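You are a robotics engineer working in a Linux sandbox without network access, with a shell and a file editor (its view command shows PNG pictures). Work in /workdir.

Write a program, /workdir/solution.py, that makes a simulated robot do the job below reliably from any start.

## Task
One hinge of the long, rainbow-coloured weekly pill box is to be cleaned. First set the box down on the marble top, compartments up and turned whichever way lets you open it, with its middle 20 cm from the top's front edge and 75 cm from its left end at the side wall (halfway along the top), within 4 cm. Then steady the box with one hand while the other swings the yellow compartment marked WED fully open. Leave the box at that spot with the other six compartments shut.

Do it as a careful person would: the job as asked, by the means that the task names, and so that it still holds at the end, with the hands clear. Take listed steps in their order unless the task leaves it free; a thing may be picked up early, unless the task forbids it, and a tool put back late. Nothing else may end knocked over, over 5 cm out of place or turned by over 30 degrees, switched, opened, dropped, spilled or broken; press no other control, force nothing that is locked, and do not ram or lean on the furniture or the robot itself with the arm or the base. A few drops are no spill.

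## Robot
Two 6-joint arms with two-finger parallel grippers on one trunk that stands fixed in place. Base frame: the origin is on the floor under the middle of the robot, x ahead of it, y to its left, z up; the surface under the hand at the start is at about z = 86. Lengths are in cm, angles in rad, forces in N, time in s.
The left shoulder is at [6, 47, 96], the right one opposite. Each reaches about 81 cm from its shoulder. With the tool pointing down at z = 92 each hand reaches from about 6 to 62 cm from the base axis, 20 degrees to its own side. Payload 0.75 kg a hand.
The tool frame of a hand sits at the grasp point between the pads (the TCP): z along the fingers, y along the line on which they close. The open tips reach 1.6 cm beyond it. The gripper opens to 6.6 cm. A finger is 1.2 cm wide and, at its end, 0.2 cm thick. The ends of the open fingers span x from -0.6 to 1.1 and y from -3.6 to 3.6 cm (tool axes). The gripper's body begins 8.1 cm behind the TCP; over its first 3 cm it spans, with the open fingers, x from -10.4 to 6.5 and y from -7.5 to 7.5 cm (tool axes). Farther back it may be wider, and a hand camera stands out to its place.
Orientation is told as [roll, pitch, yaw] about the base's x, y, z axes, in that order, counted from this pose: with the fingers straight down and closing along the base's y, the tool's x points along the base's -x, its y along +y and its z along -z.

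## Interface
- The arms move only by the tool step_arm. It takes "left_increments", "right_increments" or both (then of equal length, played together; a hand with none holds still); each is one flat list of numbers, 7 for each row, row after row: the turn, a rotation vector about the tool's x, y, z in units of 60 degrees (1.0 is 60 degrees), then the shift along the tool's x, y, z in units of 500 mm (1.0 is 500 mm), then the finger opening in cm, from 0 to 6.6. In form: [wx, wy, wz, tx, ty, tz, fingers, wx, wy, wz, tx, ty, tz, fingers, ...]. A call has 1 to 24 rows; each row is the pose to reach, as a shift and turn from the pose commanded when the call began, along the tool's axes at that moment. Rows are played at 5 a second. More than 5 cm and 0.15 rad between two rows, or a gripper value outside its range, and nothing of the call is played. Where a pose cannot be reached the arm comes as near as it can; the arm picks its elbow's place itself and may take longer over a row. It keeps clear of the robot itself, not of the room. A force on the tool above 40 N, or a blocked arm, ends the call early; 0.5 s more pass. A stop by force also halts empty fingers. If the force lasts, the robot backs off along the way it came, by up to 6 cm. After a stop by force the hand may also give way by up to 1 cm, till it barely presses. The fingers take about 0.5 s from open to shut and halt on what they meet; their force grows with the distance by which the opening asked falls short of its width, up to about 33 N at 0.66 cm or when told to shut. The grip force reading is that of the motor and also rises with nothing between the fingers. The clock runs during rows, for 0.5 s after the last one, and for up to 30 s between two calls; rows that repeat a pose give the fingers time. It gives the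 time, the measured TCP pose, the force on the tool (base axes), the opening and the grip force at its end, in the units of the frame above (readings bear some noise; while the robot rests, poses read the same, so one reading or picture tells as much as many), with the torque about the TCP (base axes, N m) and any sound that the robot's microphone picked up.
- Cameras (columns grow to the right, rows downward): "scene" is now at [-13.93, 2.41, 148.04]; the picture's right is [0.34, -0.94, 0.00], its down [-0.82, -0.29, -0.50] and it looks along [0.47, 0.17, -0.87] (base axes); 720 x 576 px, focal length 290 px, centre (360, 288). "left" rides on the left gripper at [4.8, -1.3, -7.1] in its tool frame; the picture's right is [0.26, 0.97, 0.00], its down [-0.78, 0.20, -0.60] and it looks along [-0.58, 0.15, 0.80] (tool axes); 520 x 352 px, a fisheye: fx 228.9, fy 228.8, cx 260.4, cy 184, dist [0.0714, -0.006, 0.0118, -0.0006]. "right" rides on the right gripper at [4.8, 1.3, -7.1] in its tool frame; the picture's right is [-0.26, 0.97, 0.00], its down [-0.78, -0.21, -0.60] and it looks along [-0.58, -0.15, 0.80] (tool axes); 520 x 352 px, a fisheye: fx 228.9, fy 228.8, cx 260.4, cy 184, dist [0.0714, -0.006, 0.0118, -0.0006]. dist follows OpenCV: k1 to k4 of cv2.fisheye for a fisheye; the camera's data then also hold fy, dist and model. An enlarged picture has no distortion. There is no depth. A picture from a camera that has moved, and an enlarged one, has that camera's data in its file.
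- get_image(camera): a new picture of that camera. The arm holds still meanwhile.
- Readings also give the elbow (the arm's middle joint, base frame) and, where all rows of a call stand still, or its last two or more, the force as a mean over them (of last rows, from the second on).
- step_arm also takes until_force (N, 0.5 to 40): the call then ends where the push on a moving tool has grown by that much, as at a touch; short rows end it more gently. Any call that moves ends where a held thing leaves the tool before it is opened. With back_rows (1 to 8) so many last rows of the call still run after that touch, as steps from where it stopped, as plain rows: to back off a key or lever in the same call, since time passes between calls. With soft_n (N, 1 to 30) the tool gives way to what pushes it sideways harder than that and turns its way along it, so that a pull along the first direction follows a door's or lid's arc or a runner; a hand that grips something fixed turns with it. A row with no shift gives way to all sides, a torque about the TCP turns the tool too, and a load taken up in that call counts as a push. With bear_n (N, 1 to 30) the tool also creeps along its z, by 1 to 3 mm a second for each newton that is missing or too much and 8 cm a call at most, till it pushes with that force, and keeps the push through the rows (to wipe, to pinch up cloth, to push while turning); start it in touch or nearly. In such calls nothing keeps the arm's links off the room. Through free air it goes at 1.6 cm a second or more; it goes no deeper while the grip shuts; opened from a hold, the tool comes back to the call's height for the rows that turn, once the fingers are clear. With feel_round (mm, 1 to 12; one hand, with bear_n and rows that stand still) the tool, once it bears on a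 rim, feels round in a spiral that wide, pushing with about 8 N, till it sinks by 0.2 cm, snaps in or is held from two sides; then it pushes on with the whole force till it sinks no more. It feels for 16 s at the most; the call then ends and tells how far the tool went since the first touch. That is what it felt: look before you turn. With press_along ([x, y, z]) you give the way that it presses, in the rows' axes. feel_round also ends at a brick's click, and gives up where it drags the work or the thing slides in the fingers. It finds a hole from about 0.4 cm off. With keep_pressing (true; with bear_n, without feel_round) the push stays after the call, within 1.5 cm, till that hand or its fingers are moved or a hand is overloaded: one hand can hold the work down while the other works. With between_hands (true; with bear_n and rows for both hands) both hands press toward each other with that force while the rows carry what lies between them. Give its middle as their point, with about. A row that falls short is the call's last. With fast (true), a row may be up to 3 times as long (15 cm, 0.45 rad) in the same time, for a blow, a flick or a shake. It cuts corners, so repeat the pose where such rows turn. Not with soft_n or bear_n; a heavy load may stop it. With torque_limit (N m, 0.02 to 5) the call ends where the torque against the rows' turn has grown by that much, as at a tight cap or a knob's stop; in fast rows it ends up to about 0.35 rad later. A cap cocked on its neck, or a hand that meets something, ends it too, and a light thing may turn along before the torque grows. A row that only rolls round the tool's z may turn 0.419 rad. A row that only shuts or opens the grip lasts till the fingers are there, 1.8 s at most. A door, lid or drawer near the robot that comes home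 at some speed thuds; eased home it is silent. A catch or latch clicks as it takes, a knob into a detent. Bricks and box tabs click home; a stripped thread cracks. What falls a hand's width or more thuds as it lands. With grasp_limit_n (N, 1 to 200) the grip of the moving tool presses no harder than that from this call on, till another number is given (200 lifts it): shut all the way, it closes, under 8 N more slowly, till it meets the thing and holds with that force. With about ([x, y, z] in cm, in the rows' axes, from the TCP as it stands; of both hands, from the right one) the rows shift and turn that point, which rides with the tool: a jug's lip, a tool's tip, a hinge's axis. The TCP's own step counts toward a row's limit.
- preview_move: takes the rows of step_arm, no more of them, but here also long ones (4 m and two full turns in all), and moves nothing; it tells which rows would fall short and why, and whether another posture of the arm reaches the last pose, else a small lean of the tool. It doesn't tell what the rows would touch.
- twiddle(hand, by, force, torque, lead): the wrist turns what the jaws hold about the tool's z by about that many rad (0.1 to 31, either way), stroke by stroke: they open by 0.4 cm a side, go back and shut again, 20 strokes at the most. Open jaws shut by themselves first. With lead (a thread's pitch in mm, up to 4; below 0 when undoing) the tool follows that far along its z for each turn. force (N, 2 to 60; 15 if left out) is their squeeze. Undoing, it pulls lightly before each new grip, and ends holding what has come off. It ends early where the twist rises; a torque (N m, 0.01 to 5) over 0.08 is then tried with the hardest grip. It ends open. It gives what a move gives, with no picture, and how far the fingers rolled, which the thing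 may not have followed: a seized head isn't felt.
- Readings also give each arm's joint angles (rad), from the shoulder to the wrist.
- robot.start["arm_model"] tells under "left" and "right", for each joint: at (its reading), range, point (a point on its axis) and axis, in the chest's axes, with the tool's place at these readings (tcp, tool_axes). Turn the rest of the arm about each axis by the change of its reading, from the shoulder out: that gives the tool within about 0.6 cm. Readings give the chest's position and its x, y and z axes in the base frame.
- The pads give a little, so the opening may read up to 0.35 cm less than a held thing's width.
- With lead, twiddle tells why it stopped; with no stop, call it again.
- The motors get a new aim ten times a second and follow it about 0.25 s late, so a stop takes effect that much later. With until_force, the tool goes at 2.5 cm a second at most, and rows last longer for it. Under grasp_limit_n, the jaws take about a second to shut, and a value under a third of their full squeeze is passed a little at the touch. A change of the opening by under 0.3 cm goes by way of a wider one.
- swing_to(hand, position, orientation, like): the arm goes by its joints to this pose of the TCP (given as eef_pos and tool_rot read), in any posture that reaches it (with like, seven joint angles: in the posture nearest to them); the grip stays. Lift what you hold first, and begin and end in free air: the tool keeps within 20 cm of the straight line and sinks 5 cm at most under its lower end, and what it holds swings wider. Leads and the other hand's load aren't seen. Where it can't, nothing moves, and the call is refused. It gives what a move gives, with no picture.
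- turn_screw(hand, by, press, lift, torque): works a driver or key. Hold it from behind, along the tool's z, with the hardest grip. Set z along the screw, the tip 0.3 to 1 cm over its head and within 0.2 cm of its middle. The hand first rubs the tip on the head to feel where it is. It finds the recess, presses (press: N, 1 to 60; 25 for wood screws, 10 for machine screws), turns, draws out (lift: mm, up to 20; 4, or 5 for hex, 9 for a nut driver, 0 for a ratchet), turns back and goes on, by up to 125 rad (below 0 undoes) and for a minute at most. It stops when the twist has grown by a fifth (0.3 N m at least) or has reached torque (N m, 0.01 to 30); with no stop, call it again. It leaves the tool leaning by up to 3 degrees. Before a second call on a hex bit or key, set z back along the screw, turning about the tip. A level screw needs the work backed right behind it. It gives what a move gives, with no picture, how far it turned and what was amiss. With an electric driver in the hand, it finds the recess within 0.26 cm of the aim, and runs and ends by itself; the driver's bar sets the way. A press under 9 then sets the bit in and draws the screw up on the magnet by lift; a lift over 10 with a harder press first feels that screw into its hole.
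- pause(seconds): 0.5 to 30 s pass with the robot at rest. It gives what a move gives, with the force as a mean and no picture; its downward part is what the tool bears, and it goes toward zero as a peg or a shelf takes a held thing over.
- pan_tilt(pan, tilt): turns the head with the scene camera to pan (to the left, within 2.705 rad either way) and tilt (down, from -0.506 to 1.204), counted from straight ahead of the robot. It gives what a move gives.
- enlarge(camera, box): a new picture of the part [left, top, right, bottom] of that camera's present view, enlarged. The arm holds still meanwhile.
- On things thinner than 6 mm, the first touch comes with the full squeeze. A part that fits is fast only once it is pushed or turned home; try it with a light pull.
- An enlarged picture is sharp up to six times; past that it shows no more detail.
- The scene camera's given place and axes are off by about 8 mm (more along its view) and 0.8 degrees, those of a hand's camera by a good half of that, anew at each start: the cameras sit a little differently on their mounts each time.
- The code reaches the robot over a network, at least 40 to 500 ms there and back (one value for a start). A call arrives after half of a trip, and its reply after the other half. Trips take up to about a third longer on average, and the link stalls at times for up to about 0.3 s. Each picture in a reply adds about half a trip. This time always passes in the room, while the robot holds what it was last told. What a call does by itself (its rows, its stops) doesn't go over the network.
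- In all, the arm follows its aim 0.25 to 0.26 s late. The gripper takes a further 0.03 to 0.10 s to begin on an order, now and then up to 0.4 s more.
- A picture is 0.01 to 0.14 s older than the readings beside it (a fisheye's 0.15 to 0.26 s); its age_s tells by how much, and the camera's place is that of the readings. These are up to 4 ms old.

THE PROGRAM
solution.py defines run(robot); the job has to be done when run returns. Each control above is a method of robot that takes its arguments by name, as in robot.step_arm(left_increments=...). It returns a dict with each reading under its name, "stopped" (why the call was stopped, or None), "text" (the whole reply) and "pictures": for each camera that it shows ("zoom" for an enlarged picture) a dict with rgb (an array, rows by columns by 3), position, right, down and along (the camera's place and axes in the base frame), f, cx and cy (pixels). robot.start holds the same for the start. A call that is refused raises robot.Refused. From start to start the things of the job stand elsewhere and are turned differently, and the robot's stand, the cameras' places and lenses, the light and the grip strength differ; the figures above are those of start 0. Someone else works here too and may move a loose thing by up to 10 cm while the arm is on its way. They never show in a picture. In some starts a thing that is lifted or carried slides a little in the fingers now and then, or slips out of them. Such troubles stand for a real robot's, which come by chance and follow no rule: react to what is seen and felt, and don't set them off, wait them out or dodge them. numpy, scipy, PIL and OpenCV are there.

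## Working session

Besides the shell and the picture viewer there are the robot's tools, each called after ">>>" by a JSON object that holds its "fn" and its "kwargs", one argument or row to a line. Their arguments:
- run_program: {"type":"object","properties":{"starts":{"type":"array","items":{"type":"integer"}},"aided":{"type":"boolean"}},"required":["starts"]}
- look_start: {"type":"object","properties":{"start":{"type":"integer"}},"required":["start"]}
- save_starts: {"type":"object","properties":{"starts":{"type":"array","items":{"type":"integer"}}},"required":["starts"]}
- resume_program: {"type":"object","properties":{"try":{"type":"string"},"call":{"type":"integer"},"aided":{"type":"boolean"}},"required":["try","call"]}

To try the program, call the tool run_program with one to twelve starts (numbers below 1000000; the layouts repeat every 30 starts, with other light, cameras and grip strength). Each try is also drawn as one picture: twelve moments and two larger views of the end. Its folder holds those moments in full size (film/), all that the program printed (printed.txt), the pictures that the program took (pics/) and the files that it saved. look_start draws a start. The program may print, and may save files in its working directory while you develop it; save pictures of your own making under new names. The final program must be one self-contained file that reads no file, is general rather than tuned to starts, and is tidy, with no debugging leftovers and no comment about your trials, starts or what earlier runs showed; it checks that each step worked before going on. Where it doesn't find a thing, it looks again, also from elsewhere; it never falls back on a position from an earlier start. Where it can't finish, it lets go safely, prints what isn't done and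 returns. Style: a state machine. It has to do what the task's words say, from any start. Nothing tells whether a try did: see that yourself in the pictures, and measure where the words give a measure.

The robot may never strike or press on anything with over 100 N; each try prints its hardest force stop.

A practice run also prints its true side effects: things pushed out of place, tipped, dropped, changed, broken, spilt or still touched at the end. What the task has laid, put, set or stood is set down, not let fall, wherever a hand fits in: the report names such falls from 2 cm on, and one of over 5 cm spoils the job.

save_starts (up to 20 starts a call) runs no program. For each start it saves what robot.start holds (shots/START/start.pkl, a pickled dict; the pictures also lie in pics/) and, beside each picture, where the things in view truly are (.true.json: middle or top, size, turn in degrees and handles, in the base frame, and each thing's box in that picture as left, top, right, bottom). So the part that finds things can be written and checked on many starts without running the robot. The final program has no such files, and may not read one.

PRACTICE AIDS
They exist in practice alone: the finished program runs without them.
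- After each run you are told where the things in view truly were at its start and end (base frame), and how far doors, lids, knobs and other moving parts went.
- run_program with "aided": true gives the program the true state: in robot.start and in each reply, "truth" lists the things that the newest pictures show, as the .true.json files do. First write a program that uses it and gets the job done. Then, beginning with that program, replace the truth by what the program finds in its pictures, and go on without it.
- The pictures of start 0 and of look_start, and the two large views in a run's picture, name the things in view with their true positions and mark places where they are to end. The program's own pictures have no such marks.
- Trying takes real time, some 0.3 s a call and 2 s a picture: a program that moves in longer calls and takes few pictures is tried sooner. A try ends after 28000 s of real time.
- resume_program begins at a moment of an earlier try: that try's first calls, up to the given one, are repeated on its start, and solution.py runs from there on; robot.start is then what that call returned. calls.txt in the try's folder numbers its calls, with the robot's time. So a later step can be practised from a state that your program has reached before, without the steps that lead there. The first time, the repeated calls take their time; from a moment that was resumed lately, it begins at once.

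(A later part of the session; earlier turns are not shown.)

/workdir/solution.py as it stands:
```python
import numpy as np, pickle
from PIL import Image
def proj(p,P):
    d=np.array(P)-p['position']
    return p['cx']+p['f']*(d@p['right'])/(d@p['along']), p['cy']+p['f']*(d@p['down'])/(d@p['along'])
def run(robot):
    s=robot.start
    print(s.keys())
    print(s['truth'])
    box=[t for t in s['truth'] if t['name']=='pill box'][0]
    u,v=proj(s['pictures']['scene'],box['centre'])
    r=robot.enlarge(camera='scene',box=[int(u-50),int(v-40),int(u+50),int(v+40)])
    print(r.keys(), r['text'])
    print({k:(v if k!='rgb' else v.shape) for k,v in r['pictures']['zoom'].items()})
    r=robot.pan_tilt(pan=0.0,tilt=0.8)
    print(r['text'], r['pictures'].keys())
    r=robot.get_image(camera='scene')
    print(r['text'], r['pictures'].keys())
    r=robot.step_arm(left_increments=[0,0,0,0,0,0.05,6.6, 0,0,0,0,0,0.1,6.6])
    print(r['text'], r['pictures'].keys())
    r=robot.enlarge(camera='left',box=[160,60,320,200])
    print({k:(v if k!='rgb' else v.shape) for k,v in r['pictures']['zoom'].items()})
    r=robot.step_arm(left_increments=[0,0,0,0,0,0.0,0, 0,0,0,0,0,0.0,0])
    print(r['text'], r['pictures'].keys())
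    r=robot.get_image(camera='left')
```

```bash
cd /workdir; ls -R runs; cat runs/002_start0/calls.txt; head -c 5000 runs/002_start0/printed.txt
```

```text
runs:
002_start0

runs/002_start0:
calls.txt
film
film.png
pics
printed.txt
solution.py

runs/002_start0/film:
00_0s.png
01_0s.png
02_0s.png
03_2s.png
04_2s.png
05_2s.png
06_2s.png
07_2s.png
08_2s.png
09_6s.png
10_6s.png
11_6s.png

runs/002_start0/pics:
000_left.json
000_left.png
000_right.json
000_right.png
000_scene.json
000_scene.png
001_zoom.json
001_zoom.png
003_scene.json
003_scene.png
005_zoom.json
005_zoom.png
007_left.json
007_left.png
1 0.1 s enlarge
2 1.7 s pan_tilt
3 1.8 s get_image
4 3.0 s step_arm
5 3.2 s enlarge
6 5.2 s step_arm
7 5.3 s get_image
dict_keys(['stopped', 'text', 'time', 'left_eef_pos', 'left_tool_rot', 'left_force', 'left_ft_torque', 'left_gripper_width', 'left_finger_force', 'left_joint angles', 'left_elbow', 'right_eef_pos', 'right_tool_rot', 'right_force', 'right_ft_torque', 'right_gripper_width', 'right_finger_force', 'right_joint angles', 'right_elbow', 'chest position', 'chest axes', 'head pan, tilt', 'truth', 'pictures', 'arm_model'])
[{'name': 'pill box', 'centre': [42.4, 8.2, 87.1], 'size': [18.4, 4.2, 2.2], 'yaw': 140.0, 'tilt': 0, 'foot_top_z': [86.0, 88.2]}, {'name': 'marble top', 'top': [63.5, -10.0, 86.0], 'size': [146.0, 68.0], 'yaw': -90.0}, {'name': 'flip', 'centre': [44.5, 6.6, 88.4], 'handles': [[45.9, 8.3, 88.3]], 'moves': 'turns', 'axis': [0.77, -0.64, 0.0], 'pivot': [43.1, 4.9, 88.3], 'now': -0.0, 'shut_open': [0.0, 125.0]}, {'name': 'flip', 'centre': [36.4, 13.2, 88.4], 'handles': [[37.8, 14.9, 88.3]], 'moves': 'turns', 'axis': [0.77, -0.64, 0.0], 'pivot': [35.0, 11.5, 88.3], 'now': -0.0, 'shut_open': [0.0, 125.0]}, {'name': 'flip', 'centre': [38.4, 11.6, 88.4],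 'handles': [[39.9, 13.3, 88.3]], 'moves': 'turns', 'axis': [0.77, -0.64, 0.0], 'pivot': [37.1, 9.9, 88.3], 'now': -0.0, 'shut_open': [0.0, 125.0]}, {'name': 'flip', 'centre': [40.5, 9.9, 88.4], 'handles': [[41.9, 11.6, 88.3]], 'moves': 'turns', 'axis': [0.77, -0.64, 0.0], 'pivot': [39.1, 8.2, 88.3], 'now': -0.0, 'shut_open': [0.0, 125.0]}, {'name': 'flip', 'centre': [42.5, 8.3, 88.4], 'handles': [[43.9, 10.0, 88.3]], 'moves': 'turns', 'axis': [0.77, -0.64, 0.0], 'pivot': [41.1, 6.6, 88.3], 'now': -0.0, 'shut_open': [0.0, 125.0]}, {'name': 'flip', 'centre': [46.5, 5.0, 88.4], 'handles': [[47.9, 6.7, 88.3]], 'moves': 'turns', 'axis': [0.77, -0.64, 0.0], 'pivot': [45.1, 3.3, 88.3], 'now': -0.0, 'shut_open': [0.0, 125.0]}, {'name': 'flip', 'centre': [48.5, 3.3, 88.4], 'handles': [[49.9, 5.0, 88.3]], 'moves': 'turns', 'axis': [0.77, -0.64, 0.0], 'pivot': [47.1, 1.6, 88.3], 'now': -0.0, 'shut_open': [0.0, 125.0]}, {'name': 'sponge', 'centre': [62.0, -32.0, 87.6], 'corners': [[65.9, -35.8, 86.3], [64.0, -27.0, 86.3], [58.1, -28.2, 86.3], [60.0, -37.0, 88.9]], 'top_z': 89.2}, {'name': 'squeegee', 'centre': [67.0, 10.0, 87.2], 'size': [25.0, 18.0, 2.5], 'yaw': -90.0, 'tilt': 0, 'foot_top_z': [86.0, 88.5], 'handles': [[63.7, 10.0, 87.2]]}]
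dict_keys(['stopped', 'text', '7.20 times; it has an f, cx and cy of its own', 'truth', 'pictures']) 7.20 times; it has an f, cx and cy of its own
{'position': array([-13.93,   2.41, 148.04]), 'right': array([ 0.3359, -0.9419,  0.    ]), 'down': array([-0.8163, -0.2911, -0.4989]), 'along': array([ 0.4699,  0.1676, -0.8667]), 'f': 2088.6, 'cx': 14.4, 'cy': 741.6, 'age_s': 0.028, 'rgb': (576, 720, 3)}
time: 1.7
left_eef_pos: [31.98, 15.23, 106.06]
left_tool_rot: [0.01, 0.009, 0.0]
left_force: [-1.7, 3.7, -2.8]
left_ft_torque: [-0.24, -0.1, -0.08]
left_gripper_width: 6.61
left_finger_force: 0.1
left_joint angles: [0.885, 0.183, 0.0, 1.332, 0.0, 1.639, 0.883]
left_elbow: [13.12, 38.34, 124.7]
right_eef_pos: [34.31, -8.64, 103.22]
right_tool_rot: [-0.012, 0.009, 0.002]
right_force: [2.1, 2.9, 3.3]
right_ft_torque: [-0.24, 0.09, 0.02]
right_gripper_width: 6.61
right_finger_force: 0.1
right_joint angles: [0.935, 0.436, 0.0, 1.049, 0.0, 1.67, 0.932]
right_elbow: [16.7, -32.6, 120.66]
chest position: [-0.0, -0.01, 96.0]
chest axes: [[1.0, 0.0, 0.0], [0.0, 1.0, 0.0], [0.0, 0.0, 1.0]]
head pan, tilt: [-0.002, 0.799] dict_keys([])
taken dict_keys(['scene'])
time: 3.0
left_eef_pos: [31.99, 15.25, 101.53]
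left_tool_rot: [0.005, 0.004, 0.0]
left_force: [4.3, -5.3, 5.9]
left_ft_torque: [0.23, 0.26, 0.0]
left_gripper_width: 6.61
left_finger_force: 0.0
left_joint angles: [0.885, 0.183, 0.0, 1.485, 0.0, 1.482, 0.883]
left_elbow: [13.12, 38.34, 124.7]
right_eef_pos: [34.31, -8.65, 103.21]
right_tool_rot: [-0.012, 0.009, 0.002]
right_force: [1.9, 3.3, 1.7]
right_ft_torque: [-0.22, 0.07, 0.0]
right_gripper_width: 6.61
right_finger_force: 0.0
right_joint angles: [0.935, 0.436, 0.0, 1.049, 0.0, 1.67, 0.932]
right_elbow: [16.7, -32.6, 120.66]
left joints allow a turn about the tool's z of: [3.84, -2.094]
chest position: [-0.0, -0.01, 96.0]
chest axes: [[1.0, 0.0, 0.0], [0.0, 1.0, 0.0], [0.0, 0.0, 1.0]]
head pan, tilt: [-0.002, 0.799] dict_keys([])
{'position': array([ 27.27,  13.92, 108.49]), 'right': array([-0.2569,  0.9665,  0.0071]), 'down': array([0.7776, 0.2023, 0.5953]), 'along': array([ 0.574 ,  0.1584, -0.8034]), 'f': 656.8, 'cx': 330.7, 'cy': 440.0, 'age_s': 0.197, 'rgb': (520, 520, 3)}
time: 5.2
left_eef_pos: [31.98, 15.27, 101.36]
left_tool_rot: [0.007, 0.005, 0.0]
left_force: [0.2, -2.2, 3.5]
left_mean force: [1.21, -1.8, 3.82]
left_ft_torque: [0.11, 0.14, -0.03]
left_gripper_width: 0.0
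left_finger_force: 26.1
left_joint angles: [0.885, 0.183, 0.0, 1.489, 0.0, 1.477, 0.883]
left_elbow: [13.12, 38.34, 124.7]
right_eef_pos: [34.31, -8.65, 103.2]
right_tool_rot: [-0.012, 0.009, 0.002]
right_force: [1.0, 2.9, 2.2]
right_mean force: [1.56, 2.71, 2
```

View /workdir/runs/002_start0/pics/001_zoom.png

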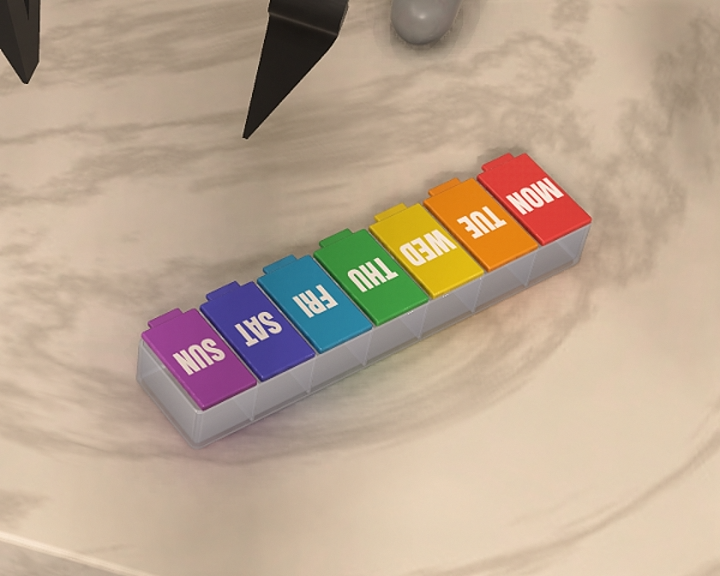

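View /workdir/runs/002_start0/pics/005_zoom.png

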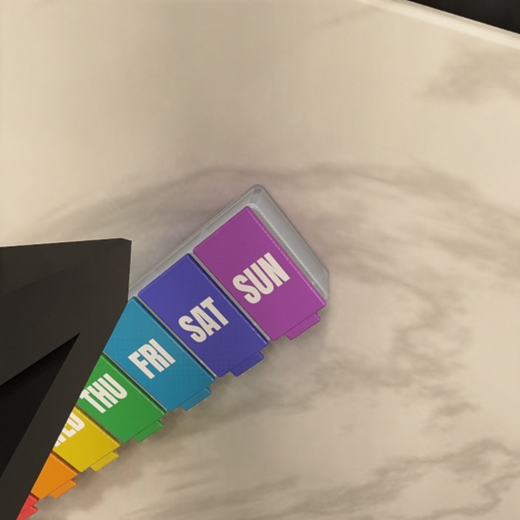

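View /workdir/runs/002_start0/pics/007_left.png

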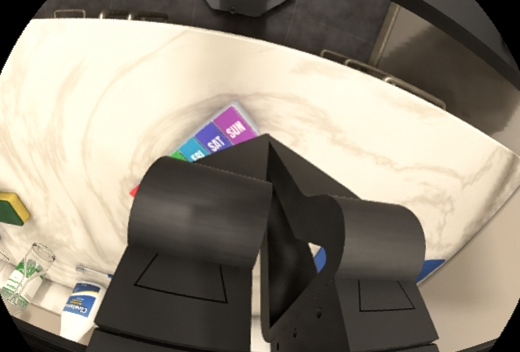

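View /workdir/runs/002_start0/film.png

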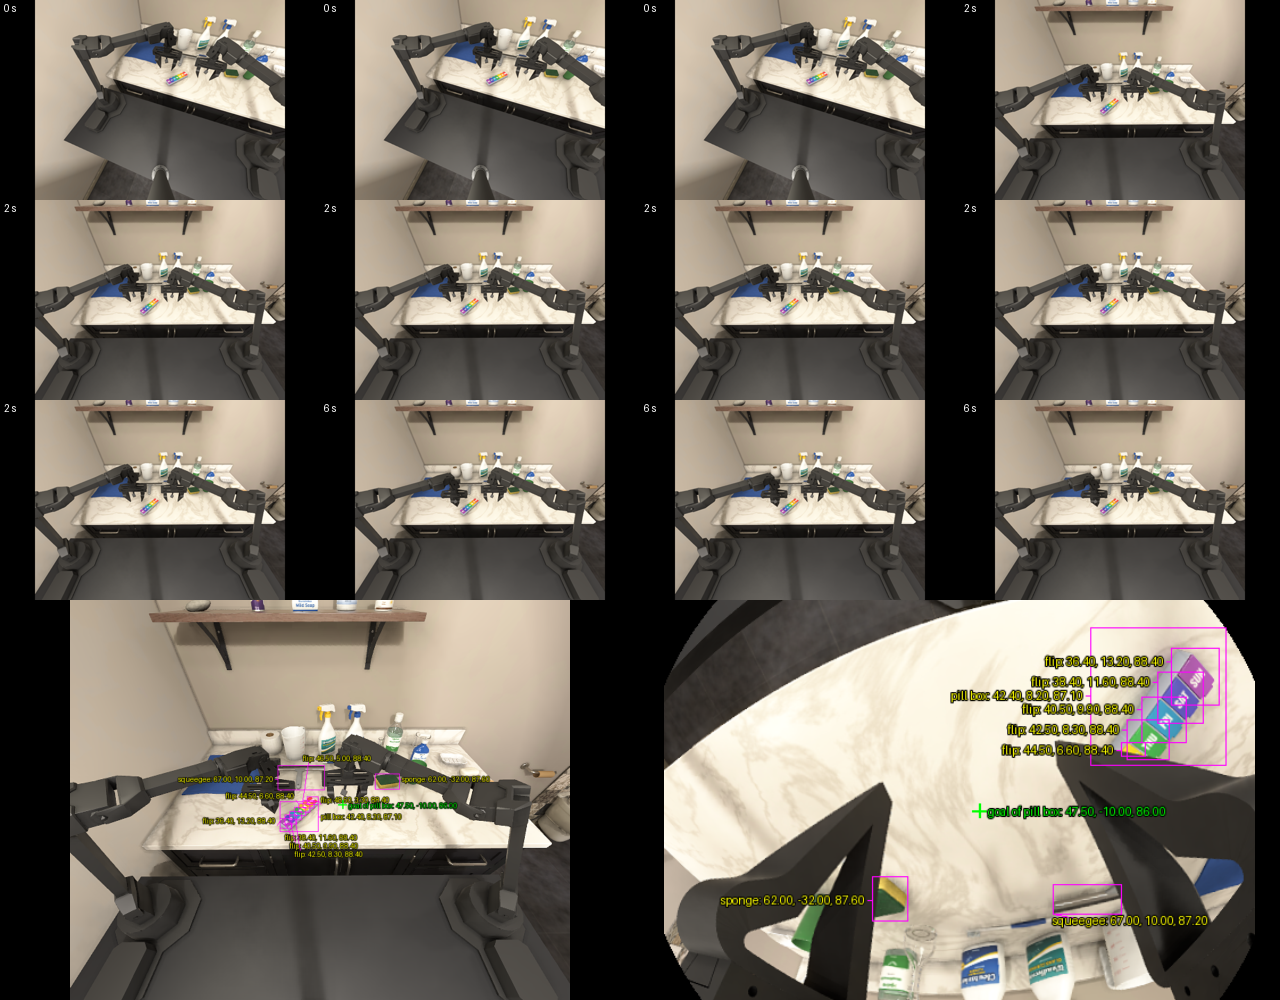

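```bash
mkdir -p /workdir/dev; cd /workdir/dev; cat > lib0.py <<'E'
import numpy as np, pickle, cv2
from scipy.spatial.transform import Rotation as Rot
R0=np.diag([-1.,1.,-1.])
def rv(v): return Rot.from_rotvec(np.asarray(v,float)).as_matrix()
def rpy2R(r): return Rot.from_euler('xyz',r).as_matrix()@R0
def R2rpy(R): return Rot.from_matrix(R@R0).as_euler('xyz')
def logR(R): return Rot.from_matrix(R).as_rotvec()
def unit(v): v=np.asarray(v,float); return v/np.linalg.norm(v)
def frame(z,x):
    z=unit(z); x=unit(np.asarray(x,float)-z*np.dot(x,z)); return np.c_[x,np.cross(z,x),z]
def proj(p,P):
    d=np.array(P)-p['position']
    x,y,z=d@p['right'],d@p['down'],d@p['along']
    if p.get('model')=='fisheye':
        r=np.hypot(x,y); th=np.arctan2(r,z); k=p['dist']
        td=th*(1+k[0]*th**2+k[1]*th**4+k[2]*th**6+k[3]*th**8)
        return p['cx']+p['f']*td*x/r, p['cy']+p['fy']*td*y/r
    return p['cx']+p['f']*x/z, p['cy']+p['f']*y/z
class Bot:
    def __init__(s,robot):
        s.r=robot; s.last=robot.start; s.cmd={}; s.w={}; s.log=[]; s.truth=robot.start.get('truth')
        for h in('left','right'):
            s.cmd[h]=s.meas(h); s.w[h]=6.6 if s.last[h+'_gripper_width']>6 else 0
    def meas(s,h): return np.array(s.last[h+'_eef_pos']),rpy2R(s.last[h+'_tool_rot'])
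    def note(s,r,h,tag=''):
        s.last=r
        p,R=s.meas(h); pc,Rc=s.cmd[h]
        print(tag,h,'t',r['time'],'p',p,'err',np.round(p-pc,2),np.round(np.degrees(logR(R@Rc.T)),1),'F',r[h+'_force'],'w',r[h+'_gripper_width'],r[h+'_finger_force'],'q',r[h+'_joint angles'],r['stopped'],{k:v for k,v in r.items() if 'sound' in k or 'heard' in k})
    def swing(s,h,p,R,like=None):
        kw={} if like is None else dict(like=list(like))
        r=s.r.swing_to(hand=h,position=[float(v) for v in p],orientation=[float(v) for v in R2rpy(R)],**kw)
        s.cmd[h]=(np.array(p,float),R); s.note(r,h,'swing'); return r
    def path(s,h,poses,w=None,**kw):
        if w is not None: s.w[h]=w
        for i in range(0,len(poses),24):
            pc,Rc=s.cmd[h]; rows=[]
            for p,R in poses[i:i+24]:
                rows+=list(logR(Rc.T@R)/(np.pi/3))+list(Rc.T@(p-pc)/50)+[s.w[h]]
            r=s.r.step_arm(**{h+'_increments':[float(v) for v in rows]},**kw)
            s.cmd[h]=(np.array(p,float),R); s.note(r,h,'path')
            if r['stopped']: print(r['text']); break
        return r
    def move(s,h,p=None,R=None,w=None,step=3.,astep=0.13,hold=1,**kw):
        pc,Rc=s.cmd[h]; p=pc if p is None else np.array(p,float); R=Rc if R is None else R
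        a=logR(Rc.T@R); n=int(max(1,np.ceil(np.linalg.norm(p-pc)/step),np.ceil(np.linalg.norm(a)/astep)))
        return s.path(h,[(pc+(p-pc)*k/n,Rc@rv(a*k/n)) for k in range(1,n+1)]+[(p,R)]*hold,w,**kw)
    def keep(s,tag,r,key):
        p=r['pictures'][key]; s.truth=r.get('truth',s.truth)
        s.log.append(dict(tag=tag,pic=p,truth=r.get('truth'),read={k:v for k,v in s.last.items() if k not in('pictures','truth')},cmd=dict(s.cmd)))
        pickle.dump(s.log,open('log.pkl','wb')); return p
    def img(s,c,tag=''): return s.keep(tag+':'+c,s.r.get_image(camera=c),c)
    def zoom(s,c,box,tag=''): return s.keep(tag+':zoom_'+c,s.r.enlarge(camera=c,box=[int(v) for v in box]),'zoom')
E
cat > e1.py <<'E'
def run(robot):
    b=Bot(robot); sc=robot.start['pictures']['scene']
    print(robot.preview_move(left_increments=[0,0,0,0,0,0.05,6.6]))
    print(robot.preview_move(left_increments=[0,0,0,-1,0,0.05,6.6]))
    b.zoom('left',[130,100,390,276],'tips')
    b.zoom('right',[130,100,390,276],'tips')
    b.zoom('left',[0,0,520,352],'full')
    b.move('right',[25,-28,108],R0)
    P=np.array([30,5,108.]); view=unit(P-sc['position'])
    z=unit(np.cross(view,[0,0,1])); print(z)
    for tag,x in(('yz',view),('xz',np.cross(view,z))):
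        b.move('left',P,frame(z,x))
        p,R=b.meas('left'); u,v=proj(sc,p-4*R[:,2])
        b.zoom('scene',[u-60,v-48,u+60,v+48],tag)
    box=[t for t in robot.start['truth'] if t['name']=='pill box'][0]
    c=np.array(box['centre']); a=np.radians(box['yaw']); ex=np.array([np.cos(a),np.sin(a),0])
    for tag,zz,xx,d in (('top',[0,0,-1],ex,7),('top2',[0,0,-1],np.cross([0,0,1],ex),7)):
        R=frame(zz,xx)
        b.move('left',c+[0,0,18],R)
        b.move('left',c+[0,0,d],R)
        b.img('left',tag); b.zoom('left',[110,30,410,290],tag)
E
cat lib0.py e1.py > ../solution.py
```

```text
(no output)
```

>>> {"fn": "run_program", "kwargs": {
  "starts": [0],
  "aided": true
}}

```text
start 0: the program ran to its end; ended at 21 s after 18 calls; force stops 0; side effects: none; picture: runs/003_start0/film.png
truly, at the start (base frame, cm): pill box middle [42.4, 8.2, 87.1], turned 140.0 degrees; marble top top [63.5, -10.0, 86.0], turned -90.0 degrees; flip middle [44.5, 6.6, 88.4], turned to -0.0 degrees (shut 0.0, open 125.0); flip middle [36.4, 13.2, 88.4], turned to -0.0 degrees (shut 0.0, open 125.0); flip middle [38.4, 11.6, 88.4], turned to -0.0 degrees (shut 0.0, open 125.0); flip middle [40.5, 9.9, 88.4], turned to -0.0 degrees (shut 0.0, open 125.0); flip middle [42.5, 8.3, 88.4], turned to -0.0 degrees (shut 0.0, open 125.0); flip middle [46.5, 5.0, 88.4], turned to -0.0 degrees (shut 0.0, open 125.0); flip middle [48.5, 3.3, 88.4], turned to -0.0 degrees (shut 0.0, open 125.0); sponge middle [62.0, -32.0, 87.6]; squeegee middle [67.0, 10.0, 87.2], turned -90.0 degrees
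truly, at the end (base frame, cm): pill box middle [42.4, 8.2, 87.1], turned 140.0 degrees; marble top top [63.5, -10.0, 86.0], turned -90.0 degrees; flip middle [44.5, 6.6, 88.4], turned to -0.0 degrees (shut 0.0, open 125.0); flip middle [46.5, 5.0, 88.4], turned to -0.0 degrees (shut 0.0, open 125.0); flip middle [48.5, 3.3, 88.4], turned to -0.0 degrees (shut 0.0, open 125.0); flip middle [42.5, 8.3, 88.4], turned to -0.0 degrees (shut 0.0, open 125.0); flip middle [40.5, 9.9, 88.4], turned to -0.0 degrees (shut 0.0, open 125.0); flip middle [38.4, 11.6, 88.4], turned to -0.0 degrees (shut 0.0, open 125.0); flip middle [36.4, 13.2, 88.4], turned to -0.0 degrees (shut 0.0, open 125.0); squeegee middle [67.0, 10.0, 87.2], turned -90.0 degrees; sponge middle [62.0, -32.0, 87.6]; toothbrush middle [79.5, -11.0, 86.8], turned -87.0 degrees; left cupboard door middle [32.1, 5.6, 46.2], turned to 0.0 degrees (shut 0.0, open 105.0)
truly, parts that move: flip turns from 0 (shut) to 125 (open) degrees: -0 at the start, -0 to -0 on the way, -0 at the end; flip turns from 0 (shut) to 125 (open) degrees: -0 at the start, -0 to -0 on the way, -0 at the end; flip turns from 0 (shut) to 125 (open) degrees: -0 at the start, -0 to -0 on the way, -0 at the end; flip turns from 0 (shut) to 125 (open) degrees: -0 at the start, -0 to -0 on the way, -0 at the end; flip turns from 0 (shut) to 125 (open) degrees: -0 at the start, -0 to -0 on the way, -0 at the end; flip turns from 0 (shut) to 125 (open) degrees: -0 at the start, -0 to -0 on the way, -0 at the end; flip turns from 0 (shut) to 125 (open) degrees: -0 at the start, -0 to -0 on the way, -0 at the end; left cupboard door turns from 0 (shut) to 105 (open) degrees: 0 at the start, 0 to 0 on the way, 0 at the end
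]], 'moves': 'turns', 'axis': [0.77, -0.64, 0.0], 'pivot': [37.1, 9.9, 88.3], 'now': -0.0, 'shut_open': [0.0, 125.0]}, {'name': 'flip', 'centre': [40.5, 9.9, 88.4], 'handles': [[41.9, 11.6, 88.3]], 'moves': 'turns', 'axis': [0.77, -0.64, 0.0], 'pivot': [39.1, 8.2, 88.3], 'now': -0.0, 'shut_open': [0.0, 125.0]}, {'name': 'flip', 'centre': [42.5, 8.3, 88.4], 'handles': [[43.9, 10.0, 88.3]], 'moves': 'turns', 'axis': [0.77, -0.64, 0.0], 'pivot': [41.1, 6.6, 88.3], 'now': -0.0, 'shut_open': [0.0, 125.0]}, {'name': 'flip', 'centre': [46.5, 5.0, 88.4], 'handles': [[47.9, 6.7, 88.3]], 'moves': 'turns', 'axis': [0.77, -0.64, 0.0], 'pivot': [45.1, 3.3, 88.3], 'now': -0.0, 'shut_open': [0.0, 125.0]}, {'name': 'flip', 'centre': [48.5, 3.3, 88.4], 'handles': [[49.9, 5.0, 88.3]], 'moves': 'turns', 'axis': [0.77, -0.64, 0.0], 'pivot': [47.1, 1.6, 88.3], 'now': -0.0, 'shut_open': [0.0, 125.0]}, {'name': 'sponge', 'centre': [62.0, -32.0, 87.6], 'corners': [[65.9, -35.8, 86.3], [64.0, -27.0, 86.3], [58.1, -28.2, 86.3], [60.0, -37.0, 88.9]], 'top_z': 89.2}, {'name': 'squeegee', 'centre': [67.0, 10.0, 87.2], 'size': [25.0, 18.0, 2.5], 'yaw': -90.0, 'tilt': 0, 'foot_top_z': [86.0, 88.5], 'handles': [[63.7, 10.0, 87.2]]}], 'pictures': {}}
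path right t 3.8 p [ 25.25 -27.63 107.85] err [ 0.25  0.37 -0.15] [-0.   0.2  0.1] F [9.0, 9.9, 4.9] w 6.61 0.2 q [0.787, -0.281, 0.0, 1.808, 0.003, 1.618, 0.784] None {}
[ 0.05885523 -0.99826653  0.        ]
path left t 8.7 p [ 29.66   5.2  108.18] err [-0.34  0.2   0.18] [ 0.  -0.2  0.2] F [-11.9, 8.3, 0.0] w 6.61 0.0 q [0.771, 0.035, 0.0, 2.161, -0.998, -0.927, -0.087] None {}
path left t 12.4 p [ 29.82   5.18 108.06] err [-0.18  0.18  0.06] [ 0.2 -0.6 -0.3] F [-7.7, 6.9, -1.2] w 6.61 0.0 q [0.766, 0.044, 0.0, 2.154, -1.012, -0.934, 1.485] None {}
path left t 15.3 p [ 37.81   7.44 106.31] err [-4.59 -0.76  1.21] [-33.2  -3.4  -1.7] F [-13.1, 13.1, -8.3] w 6.61 0.1 q [0.749, 0.211, 0.0, 1.395, -2.719, -1.119, 3.054] None {}
path left t 17.0 p [38.08  1.34 96.77] err [-4.32 -6.86  2.67] [-32.6  -3.   -1.6] F [-12.7, 14.7, -3.2] w 6.61 0.0 q [0.841, 0.422, 0.0, 1.395, -2.71, -0.901, 3.058] None {}
path left t 18.5 p [38.13  1.26 96.9 ] err [-4.27 -6.94 -8.2 ] [-24.  -28.1 -88.2] F [-8.4, 7.4, -1.7] w 6.61 0.1 q [0.838, 0.424, 0.0, 1.393, -2.697, -0.901, 3.06] None {}
path left t 20.2 p [39.2  -4.15 89.26] err [ -3.2  -12.35  -4.84] [-24.1 -28.7 -87.2] F [-14.9, 26.4, 14.0] w 6.62 0.0 q [0.894, 0.665, 0.0, 1.25, -2.684, -0.775, 3.079] None {}
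```

```bash
cd /workdir; ls runs/003_start0 runs/003_start0/pics; cut -c1-900 runs/003_start0/printed.txt | head -5
```

```text
runs/003_start0:
calls.txt
film
film.png
log.pkl
pics
printed.txt
solution.py

runs/003_start0/pics:
000_left.json
000_left.png
000_right.json
000_right.png
000_scene.json
000_scene.png
003_zoom.json
003_zoom.png
004_zoom.json
004_zoom.png
005_zoom.json
005_zoom.png
009_zoom.json
009_zoom.png
011_zoom.json
011_zoom.png
015_left.json
015_left.png
016_zoom.json
016_zoom.png
019_left.json
019_left.png
020_zoom.json
020_zoom.png
{'stopped': None, 'text': 'every row is in reach', 'every row is in reach': '', 'truth': [{'name': 'pill box', 'centre': [42.4, 8.2, 87.1], 'size': [18.4, 4.2, 2.2], 'yaw': 140.0, 'tilt': 0, 'foot_top_z': [86.0, 88.2]}, {'name': 'marble top', 'top': [63.5, -10.0, 86.0], 'size': [146.0, 68.0], 'yaw': -90.0}, {'name': 'flip', 'centre': [44.5, 6.6, 88.4], 'handles': [[45.9, 8.3, 88.3]], 'moves': 'turns', 'axis': [0.77, -0.64, 0.0], 'pivot': [43.1, 4.9, 88.3], 'now': -0.0, 'shut_open': [0.0, 125.0]}, {'name': 'flip', 'centre': [36.4, 13.2, 88.4], 'handles': [[37.8, 14.9, 88.3]], 'moves': 'turns', 'axis': [0.77, -0.64, 0.0], 'pivot': [35.0, 11.5, 88.3], 'now': -0.0, 'shut_open': [0.0, 125.0]}, {'name': 'flip', 'centre': [38.4, 11.6, 88.4], 'handles': [[39.9, 13.3, 88.3]], 'moves': 'turns', 'axis': [0.77, -0.64, 0.0], 'pivot': [37.1, 9.9, 88.3], 'now': -0.0, 'shut_open': [0.0, 125.0]}, {'name'
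{'stopped': None, 'text': 'left hand would fall short: row 1 (row 1: the arm is stretched; short by 33.8 cm and 0.0 rad; no clear posture reaches the last pose from here)', 'left hand would fall short': 'row 1 (row 1: the arm is stretched; short by 33.8 cm and 0.0 rad; no clear posture reaches the last pose from here)', 'truth': [{'name': 'pill box', 'centre': [42.4, 8.2, 87.1], 'size': [18.4, 4.2, 2.2], 'yaw': 140.0, 'tilt': 0, 'foot_top_z': [86.0, 88.2]}, {'name': 'marble top', 'top': [63.5, -10.0, 86.0], 'size': [146.0, 68.0], 'yaw': -90.0}, {'name': 'flip', 'centre': [44.5, 6.6, 88.4], 'handles': [[45.9, 8.3, 88.3]], 'moves': 'turns', 'axis': [0.77, -0.64, 0.0], 'pivot': [43.1, 4.9, 88.3], 'now': -0.0, 'shut_open': [0.0, 125.0]}, {'name': 'flip', 'centre': [36.4, 13.2, 88.4], 'handles': [[37.8, 14.9, 88.3]], 'moves': 'turns', 'axis': [0.77, -0.64, 0.0], 'pivot': [35.0, 11.5, 88.3], '
path right t 3.8 p [ 25.25 -27.63 107.85] err [ 0.25  0.37 -0.15] [-0.   0.2  0.1] F [9.0, 9.9, 4.9] w 6.61 0.2 q [0.787, -0.281, 0.0, 1.808, 0.003, 1.618, 0.784] None {}
[ 0.05885523 -0.99826653  0.        ]
path left t 8.7 p [ 29.66   5.2  108.18] err [-0.34  0.2   0.18] [ 0.  -0.2  0.2] F [-11.9, 8.3, 0.0] w 6.61 0.0 q [0.771, 0.035, 0.0, 2.161, -0.998, -0.927, -0.087] None {}
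```

```bash
cd /workdir; cat > dev/mont.py <<'E'
import sys
from PIL import Image
out=sys.argv[1]; cols=int(sys.argv[2]); ims=[Image.open(f).convert('RGB') for f in sys.argv[3:]]
w=max(i.width for i in ims); h=max(i.height for i in ims); rows=-(-len(ims)//cols)
m=Image.new('RGB',(w*cols,h*rows))
for k,i in enumerate(ims): m.paste(i,((k%cols)*w,(k//cols)*h))
if m.width>1600: m=m.resize((1600,int(m.height*1600/m.width)),Image.LANCZOS)
m.save(out)
E
cd runs/003_start0/pics; python3 /workdir/dev/mont.py /workdir/pics/a.png 2 009_zoom.png 011_zoom.png 003_zoom.png 005_zoom.png; cat 003_zoom.json 005_zoom.json
```

```text
{"position": [27.28, 13.9, 113.14], "right": [-0.2568, 0.9664, 0.0127], "down": [0.7801, 0.1995, 0.593], "along": [0.5705, 0.1622, -0.8051], "f": 398.8, "cx": 260.8, "cy": 251.2, "age_s": 0.172}{"position": [27.28, 13.89, 113.14], "right": [-0.2567, 0.9665, 0.0127], "down": [0.7801, 0.1994, 0.593], "along": [0.5706, 0.1621, -0.8051], "f": 121.2, "cx": 259.8, "cy": 259.8, "age_s": 0.176}
```

View /workdir/pics/a.png

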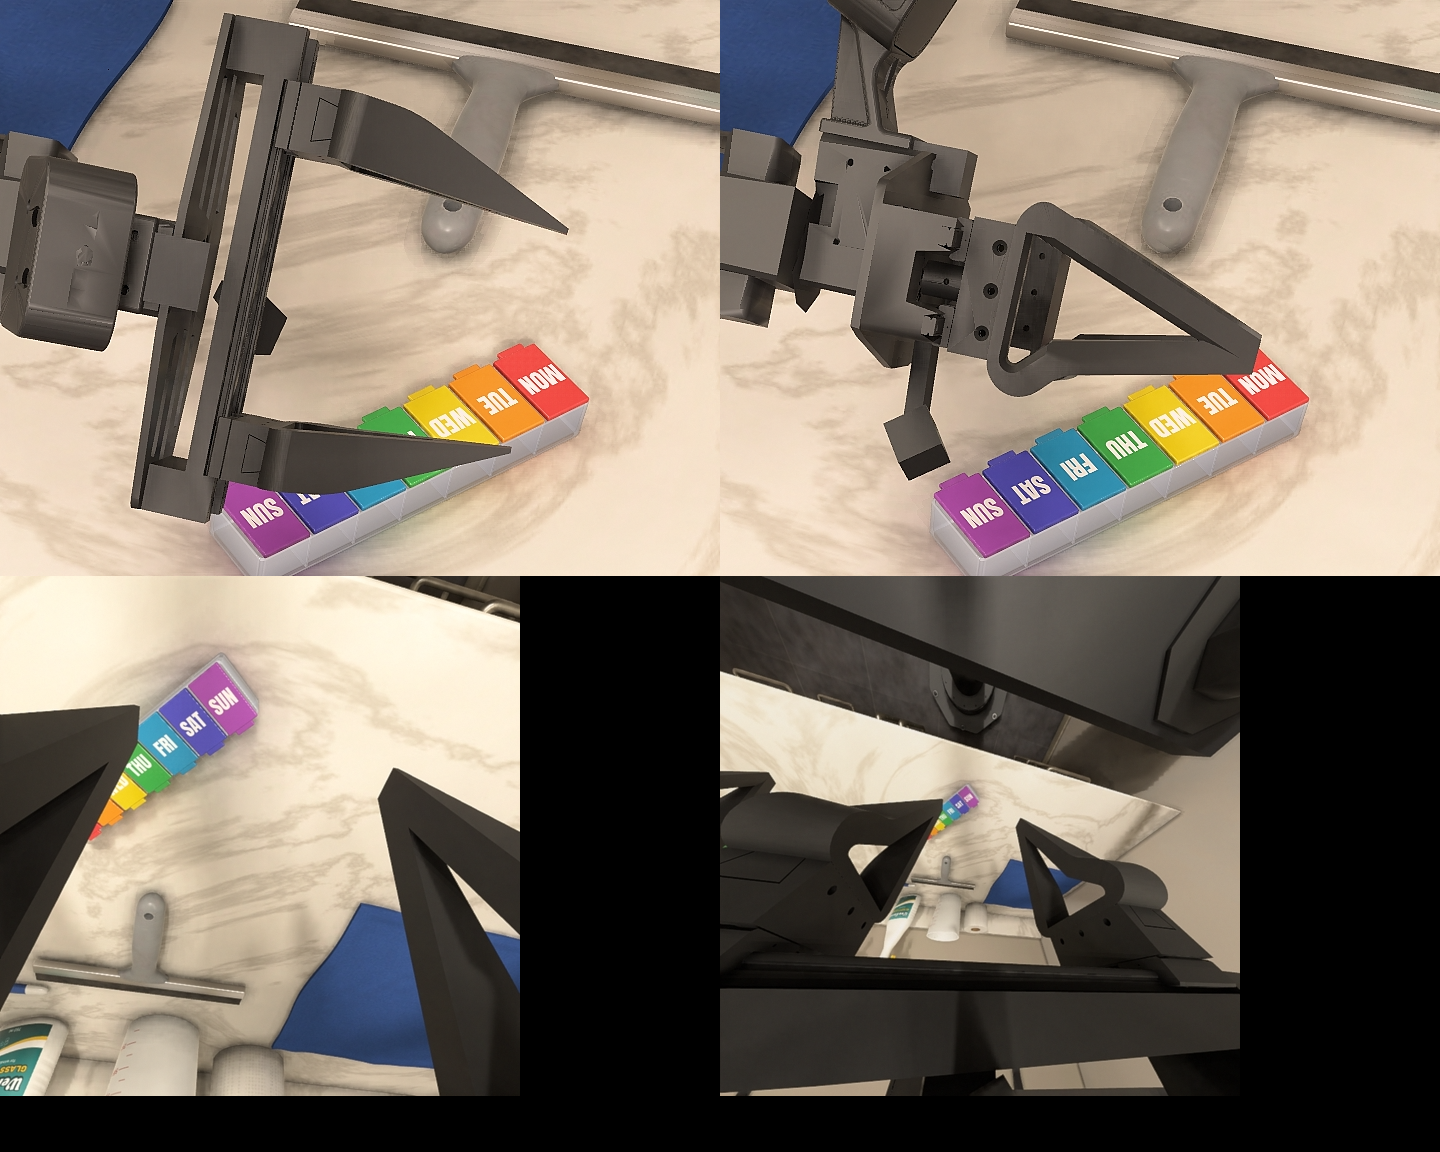

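```bash
cd /workdir/dev; cat >> lib0.py <<'E'
UP=np.array([0,0,1.])
def wrap(a): return (a+np.pi)%(2*np.pi)-np.pi
def hdg(a): return np.array([np.cos(a),np.sin(a),0.])
def ik(h,p,R):
    S=np.array([6,47 if h=='left' else -47,96.]); L1,L2,L3=30.59,30.0,20.0
    d=p-L3*R[:,2]-S; D=np.linalg.norm(d)
    if D>L1+L2-0.05: return None
    az=np.arctan2(d[1],d[0]); el=np.arcsin(d[2]/D)
    e1=el+np.arccos((L1**2+D**2-L2**2)/(2*L1*D)); e2=el-np.arccos((L2**2+D**2-L1**2)/(2*L2*D))
    f=hdg(az)*np.cos(e2)+UP*np.sin(e2); s=hdg(az+np.pi/2); u=np.cross(f,s); z=R[:,2]
    q5=np.arccos(z@f); ph=np.arctan2(z@s,-z@u); y0=s*np.cos(ph)+u*np.sin(ph)
    ps=np.arctan2(R[:,1]@np.cross(z,y0),R[:,1]@y0); m=-1 if h=='left' else 1
    q1=np.pi/2-e1-0.197
    return np.array([m*az,q1,0,np.pi/2-e2-q1,m*ph,q5,m*ps]),D
def split(R):
    z=R[:,2]; ax=np.cross(-UP,z); n=np.linalg.norm(ax); v=ax/n*np.arctan2(n,-z[2]) if n>1e-9 else np.zeros(3)
    Q=rv(-v)@R@R0; return v,np.arctan2(Q[1,0],Q[0,0])
def join(v,a): return rv(v)@rv(UP*a)@R0
def route(h,p0,Ra,p1,Rb,step=3.,astep=0.12):
    v0,a0=split(Ra); v1,a1=split(Rb); d=wrap(a1-a0)
    for da in (d,d-np.sign(d)*2*np.pi):
        n=int(max(1,np.ceil(np.linalg.norm(p1-p0)/step),np.ceil((abs(da)+np.linalg.norm(v1-v0))/astep)))
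        P=[(p0+(p1-p0)*k/n,join(v0+(v1-v0)*k/n,a0+da*k/n)) for k in range(n+1)]
        Q=[ik(h,*x) for x in P]
        if any(q is None for q in Q): continue
        Q=np.array([q[0] for q in Q])
        if np.abs(Q[:,6]).max()<3.0 and np.abs(np.diff(Q,axis=0)).max()<1: return P[1:]
    raise RuntimeError('no route')
def go(s,h,p=None,R=None,w=None,step=3.,astep=0.12,hold=1,**kw):
    pc,Rc=s.cmd[h]; p=pc if p is None else np.array(p,float); R=Rc if R is None else R
    return s.path(h,route(h,pc,Rc,p,R,step,astep)+[(p,R)]*hold,w,**kw)
Bot.move=go
CAM={'left':(np.array([4.8,-1.3,-7.1]),np.array([-0.58,0.15,0.80])),'right':(np.array([4.8,1.3,-7.1]),np.array([-0.58,-0.15,0.80]))}
def boxtruth(tr):
    b=[t for t in tr if t['name']=='pill box'][0]; a=np.radians(b['yaw'])
    return np.array(b['centre']),a
def zoom_at(s,c,pic,pts,tag,pad=8):
    uv=np.array([proj(pic,P) for P in pts]); lo=uv.min(0)-pad; hi=uv.max(0)+pad
    H,W=pic['rgb'].shape[:2]
    return s.zoom(c,[max(0,lo[0]),max(0,lo[1]),min(W,hi[0]),min(H,hi[1])],tag)
Bot.zoom_at=zoom_at
E
cat > e2.py <<'E'
def run(robot):
    b=Bot(robot); sc=robot.start['pictures']['scene']
    for h in('left','right'): print(ik(h,*b.meas(h)),robot.start[h+'_joint angles'])
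    b.move('right',[25,-28,108],R0)
    c,a=boxtruth(robot.start['truth']); ex=hdg(a); ey=hdg(a+np.pi/2)
    corners=[c+ex*i*9.5+ey*j*3+UP*k for i in(-1,1) for j in(-1,1) for k in(-1.1,1.3)]
    views=[('t1',c+ex*2+[0,0,7],frame(-UP+0.0*ex,ex)),('t2',c+[0,0,7]-ey*2,frame(-UP,-ey)),('t3',c+ey*2+[0,0,7],frame(-UP,ey)),
      ('s1',c-ey*2+[0,0,3],frame(-UP+0.5*ey,-ey))]
    for tag,p,R in views:
        try:
            b.move('left',b.cmd['left'][0]+[0,0,3]); b.move('left',p+[0,0,3],R); b.move('left',p,R)
        except RuntimeError as e: print(tag,e); continue
        print(ik('left',*b.meas('left')))
        pic=b.img('left',tag); b.zoom_at('left',pic,corners,tag)
        b.zoom_at('left',pic,[c+ex*i*2+ey*j*3+UP*1.3 for i in(-1,1) for j in(-1,1)],tag)
        p,R=b.meas('left'); b.zoom_at('scene',sc,corners+[p+R@[0,4,1.6],p+R@[0,-4,1.6]],tag)
E
cat lib0.py e2.py > ../solution.py
python3 - <<'E'
import json,numpy as np
P=[];H=[];C=[]
for i in range(20):
    th=json.load(open(f'/workdir/shots/{i}/pics/000_scene.true.json'))['things']
    b=[t for t in th if t['name']=='pill box'][0]; a=np.radians(b['yaw']); R=np.array([[np.cos(a),-np.sin(a),0],[np.sin(a),np.cos(a),0],[0,0,1]])
    for t in th:
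        if t['name']=='flip':
            f=lambda v:R.T@(np.array(v)-b['centre'])
            P.append(f(t['pivot']));H.append(f(t['handles'][0]));C.append(f(t['centre']))
P,H,C=map(np.array,(P,H,C)); k=np.round(C[:,0]/2.6)
print(np.polyfit(k,C[:,0],1),P.mean(0),H.mean(0),C.mean(0),P.std(0))
E
```

```text
[2.6000143  0.00415366] [-9.54071658e-04  2.10246086e+00  1.20000000e+00] [ 0.00379276 -2.30125182  1.2       ] [ 0.00415366 -0.09779852  1.3       ] [5.19930025e+00 4.14733713e-02 3.33066907e-15]
```

>>> {"fn": "run_program", "kwargs": {
  "starts": [0],
  "aided": true
}}

```text
start 0: the program ran to its end; ended at 37 s after 31 calls; force stops 0; side effects: none; picture: runs/004_start0/film.png
truly, at the start (base frame, cm): pill box middle [42.4, 8.2, 87.1], turned 140.0 degrees; marble top top [63.5, -10.0, 86.0], turned -90.0 degrees; flip middle [44.5, 6.6, 88.4], turned to -0.0 degrees (shut 0.0, open 125.0); flip middle [36.4, 13.2, 88.4], turned to -0.0 degrees (shut 0.0, open 125.0); flip middle [38.4, 11.6, 88.4], turned to -0.0 degrees (shut 0.0, open 125.0); flip middle [40.5, 9.9, 88.4], turned to -0.0 degrees (shut 0.0, open 125.0); flip middle [42.5, 8.3, 88.4], turned to -0.0 degrees (shut 0.0, open 125.0); flip middle [46.5, 5.0, 88.4], turned to -0.0 degrees (shut 0.0, open 125.0); flip middle [48.5, 3.3, 88.4], turned to -0.0 degrees (shut 0.0, open 125.0); sponge middle [62.0, -32.0, 87.6]; squeegee middle [67.0, 10.0, 87.2], turned -90.0 degrees
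truly, at the end (base frame, cm): pill box middle [42.4, 8.2, 87.1], turned 140.0 degrees; marble top top [63.5, -10.0, 86.0], turned -90.0 degrees; flip middle [44.5, 6.6, 88.4], turned to -0.0 degrees (shut 0.0, open 125.0); flip middle [42.5, 8.3, 88.4], turned to -0.0 degrees (shut 0.0, open 125.0); flip middle [40.5, 9.9, 88.4], turned to -0.0 degrees (shut 0.0, open 125.0); flip middle [46.5, 5.0, 88.4], turned to -0.0 degrees (shut 0.0, open 125.0); flip middle [38.4, 11.6, 88.4], turned to -0.0 degrees (shut 0.0, open 125.0); flip middle [48.5, 3.3, 88.4], turned to -0.0 degrees (shut 0.0, open 125.0); flip middle [36.4, 13.2, 88.4], turned to -0.0 degrees (shut 0.0, open 125.0); squeegee middle [67.0, 10.0, 87.2], turned -90.0 degrees; top left drawer middle [52.6, 42.5, 69.3], slid to -0.0 (shut 0.0, open 42.0); toothbrush middle [79.5, -11.0, 86.8], turned -87.0 degrees; sponge middle [62.0, -32.0, 87.6]; measuring jug middle [88.0, 13.0, 93.2], turned -30.0 degrees
truly, parts that move: flip turns from 0 (shut) to 125 (open) degrees: -0 at the start, -0 to -0 on the way, -0 at the end; flip turns from 0 (shut) to 125 (open) degrees: -0 at the start, -0 to -0 on the way, -0 at the end; flip turns from 0 (shut) to 125 (open) degrees: -0 at the start, -0 to -0 on the way, -0 at the end; flip turns from 0 (shut) to 125 (open) degrees: -0 at the start, -0 to -0 on the way, -0 at the end; flip turns from 0 (shut) to 125 (open) degrees: -0 at the start, -0 to -0 on the way, -0 at the end; flip turns from 0 (shut) to 125 (open) degrees: -0 at the start, -0 to -0 on the way, -0 at the end; flip turns from 0 (shut) to 125 (open) degrees: -0 at the start, -0 to -0 on the way, -0 at the end; top left drawer slides from 0 (shut) to 420 (open) mm: -0 at the start, -0 to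 -0 on the way, -0 at the end
, 0.0, 1.11, 0.002, 1.454, 0.126] None {}
(array([8.22339842e-01, 5.68012620e-01, 0.00000000e+00, 1.11091091e+00,
       9.66189526e-04, 1.45447900e+00, 1.28223640e-01]), np.float64(54.37408686428938))
path left t 9.1 p [40.63  9.73 96.42] err [-0.24  0.24 -0.68] [0.6 0.7 0.2] F [-11.5, 11.7, -9.3] w 6.61 0.0 q [0.822, 0.571, 0.0, 1.056, 0.002, 1.532, 0.126] None {}
path left t 12.8 p [43.51  9.76 97.31] err [-0.18  0.03  0.21] [-0.3 -0.1  0.2] F [-20.8, 19.8, -7.9] w 6.61 0.1 q [0.78, 0.644, 0.0, 0.899, 0.0, 1.593, -1.484] None {}
path left t 13.9 p [43.64  9.7  94.78] err [-0.05 -0.03  0.68] [-0.5 -0.5  0.3] F [5.5, -6.4, 7.5] w 6.61 0.1 q [0.78, 0.646, 0.0, 0.981, 0.0, 1.504, -1.485] None {}
(array([ 7.80504195e-01,  6.43680721e-01,  0.00000000e+00,  9.81263970e-01,
        9.48069364e-04,  1.50451931e+00, -1.48354086e+00]), np.float64(55.99145501327843))
path left t 16.1 p [43.46  9.87 96.75] err [-0.23  0.14 -0.35] [0.2 0.2 0.3] F [-16.2, 16.7, -8.4] w 6.61 0.0 q [0.78, 0.648, 0.0, 0.911, 0.0, 1.588, -1.485] None {}
path left t 21.7 p [41.35  7.11 97.37] err [-0.05  0.1   0.27] [-0.1 -0.1 -0.1] F [-18.4, 21.5, -7.9] w 6.61 0.0 q [0.845, 0.668, 0.0, 0.852, 0.002, 1.62, 1.367] None {}
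path left t 23.1 p [41.17  6.71 97.33] err [0.06 0.04 0.23] [-0.1 -0.2 -0.3] F [-10.5, 12.5, -4.0] w 6.61 0.1 q [0.853, 0.677, 0.0, 0.84, -0.002, 1.621, 1.721] None {}
path left t 24.2 p [41.43  6.4  95.02] err [ 0.32 -0.27  0.92] [-0.6 -0.7 -0.1] F [5.9, -5.2, 7.4] w 6.61 0.0 q [0.853, 0.684, 0.0, 0.902, -0.002, 1.539, 1.724] None {}
(array([ 0.85420641,  0.68280392,  0.        ,  0.90391427, -0.00246189,
        1.53906488,  1.72526506]), np.float64(56.84479345450197))
path left t 26.7 p [41.11  6.74 96.75] err [-0.    0.07 -0.35] [ 0.4  0.2 -0.1] F [-14.5, 19.1, -8.7] w 6.61 0.0 q [0.853, 0.686, 0.0, 0.841, -0.002, 1.621, 1.724] None {}
path left t 32.2 p [43.21  8.98 92.97] err [ 0.11 -0.06 -1.03] [0.8 0.7 0.1] F [19.3, -14.9, 2.6] w 6.61 0.0 q [0.665, 0.684, 0.0, 1.014, 0.356, 1.482, -0.93] None {}
path left t 34.5 p [43.88  9.63 93.14] err [ 0.19 -0.1   0.04] [ 0.1 -0.1 -0. ] F [11.1, -8.7, 4.9] w 6.61 0.1 q [0.611, 0.684, 0.0, 1.037, 0.463, 1.477, -1.716] None {}
path left t 35.6 p [43.9   9.65 90.8 ] err [ 0.21 -0.08  0.7 ] [-0.4 -0.7 -0. ] F [4.9, -2.9, 7.1] w 6.61 0.1 q [0.611, 0.691, 0.0, 1.101, 0.468, 1.398, -1.756] None {}
(array([ 0.61034082,  0.69137321,  0.        ,  1.10062978,  0.46762987,
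        1.40002327, -1.75486375]), np.float64(54.51077805380268))
```

```bash
cd /workdir/runs/004_start0/pics; ls *.png; python3 /workdir/dev/mont.py /workdir/pics/a.png 3 $(ls 0*_zoom.png)
```

```text
000_left.png
000_right.png
000_scene.png
006_left.png
007_zoom.png
008_zoom.png
009_zoom.png
014_left.png
015_zoom.png
016_zoom.png
017_zoom.png
023_left.png
024_zoom.png
025_zoom.png
026_zoom.png
032_left.png
033_zoom.png
034_zoom.png
035_zoom.png
```

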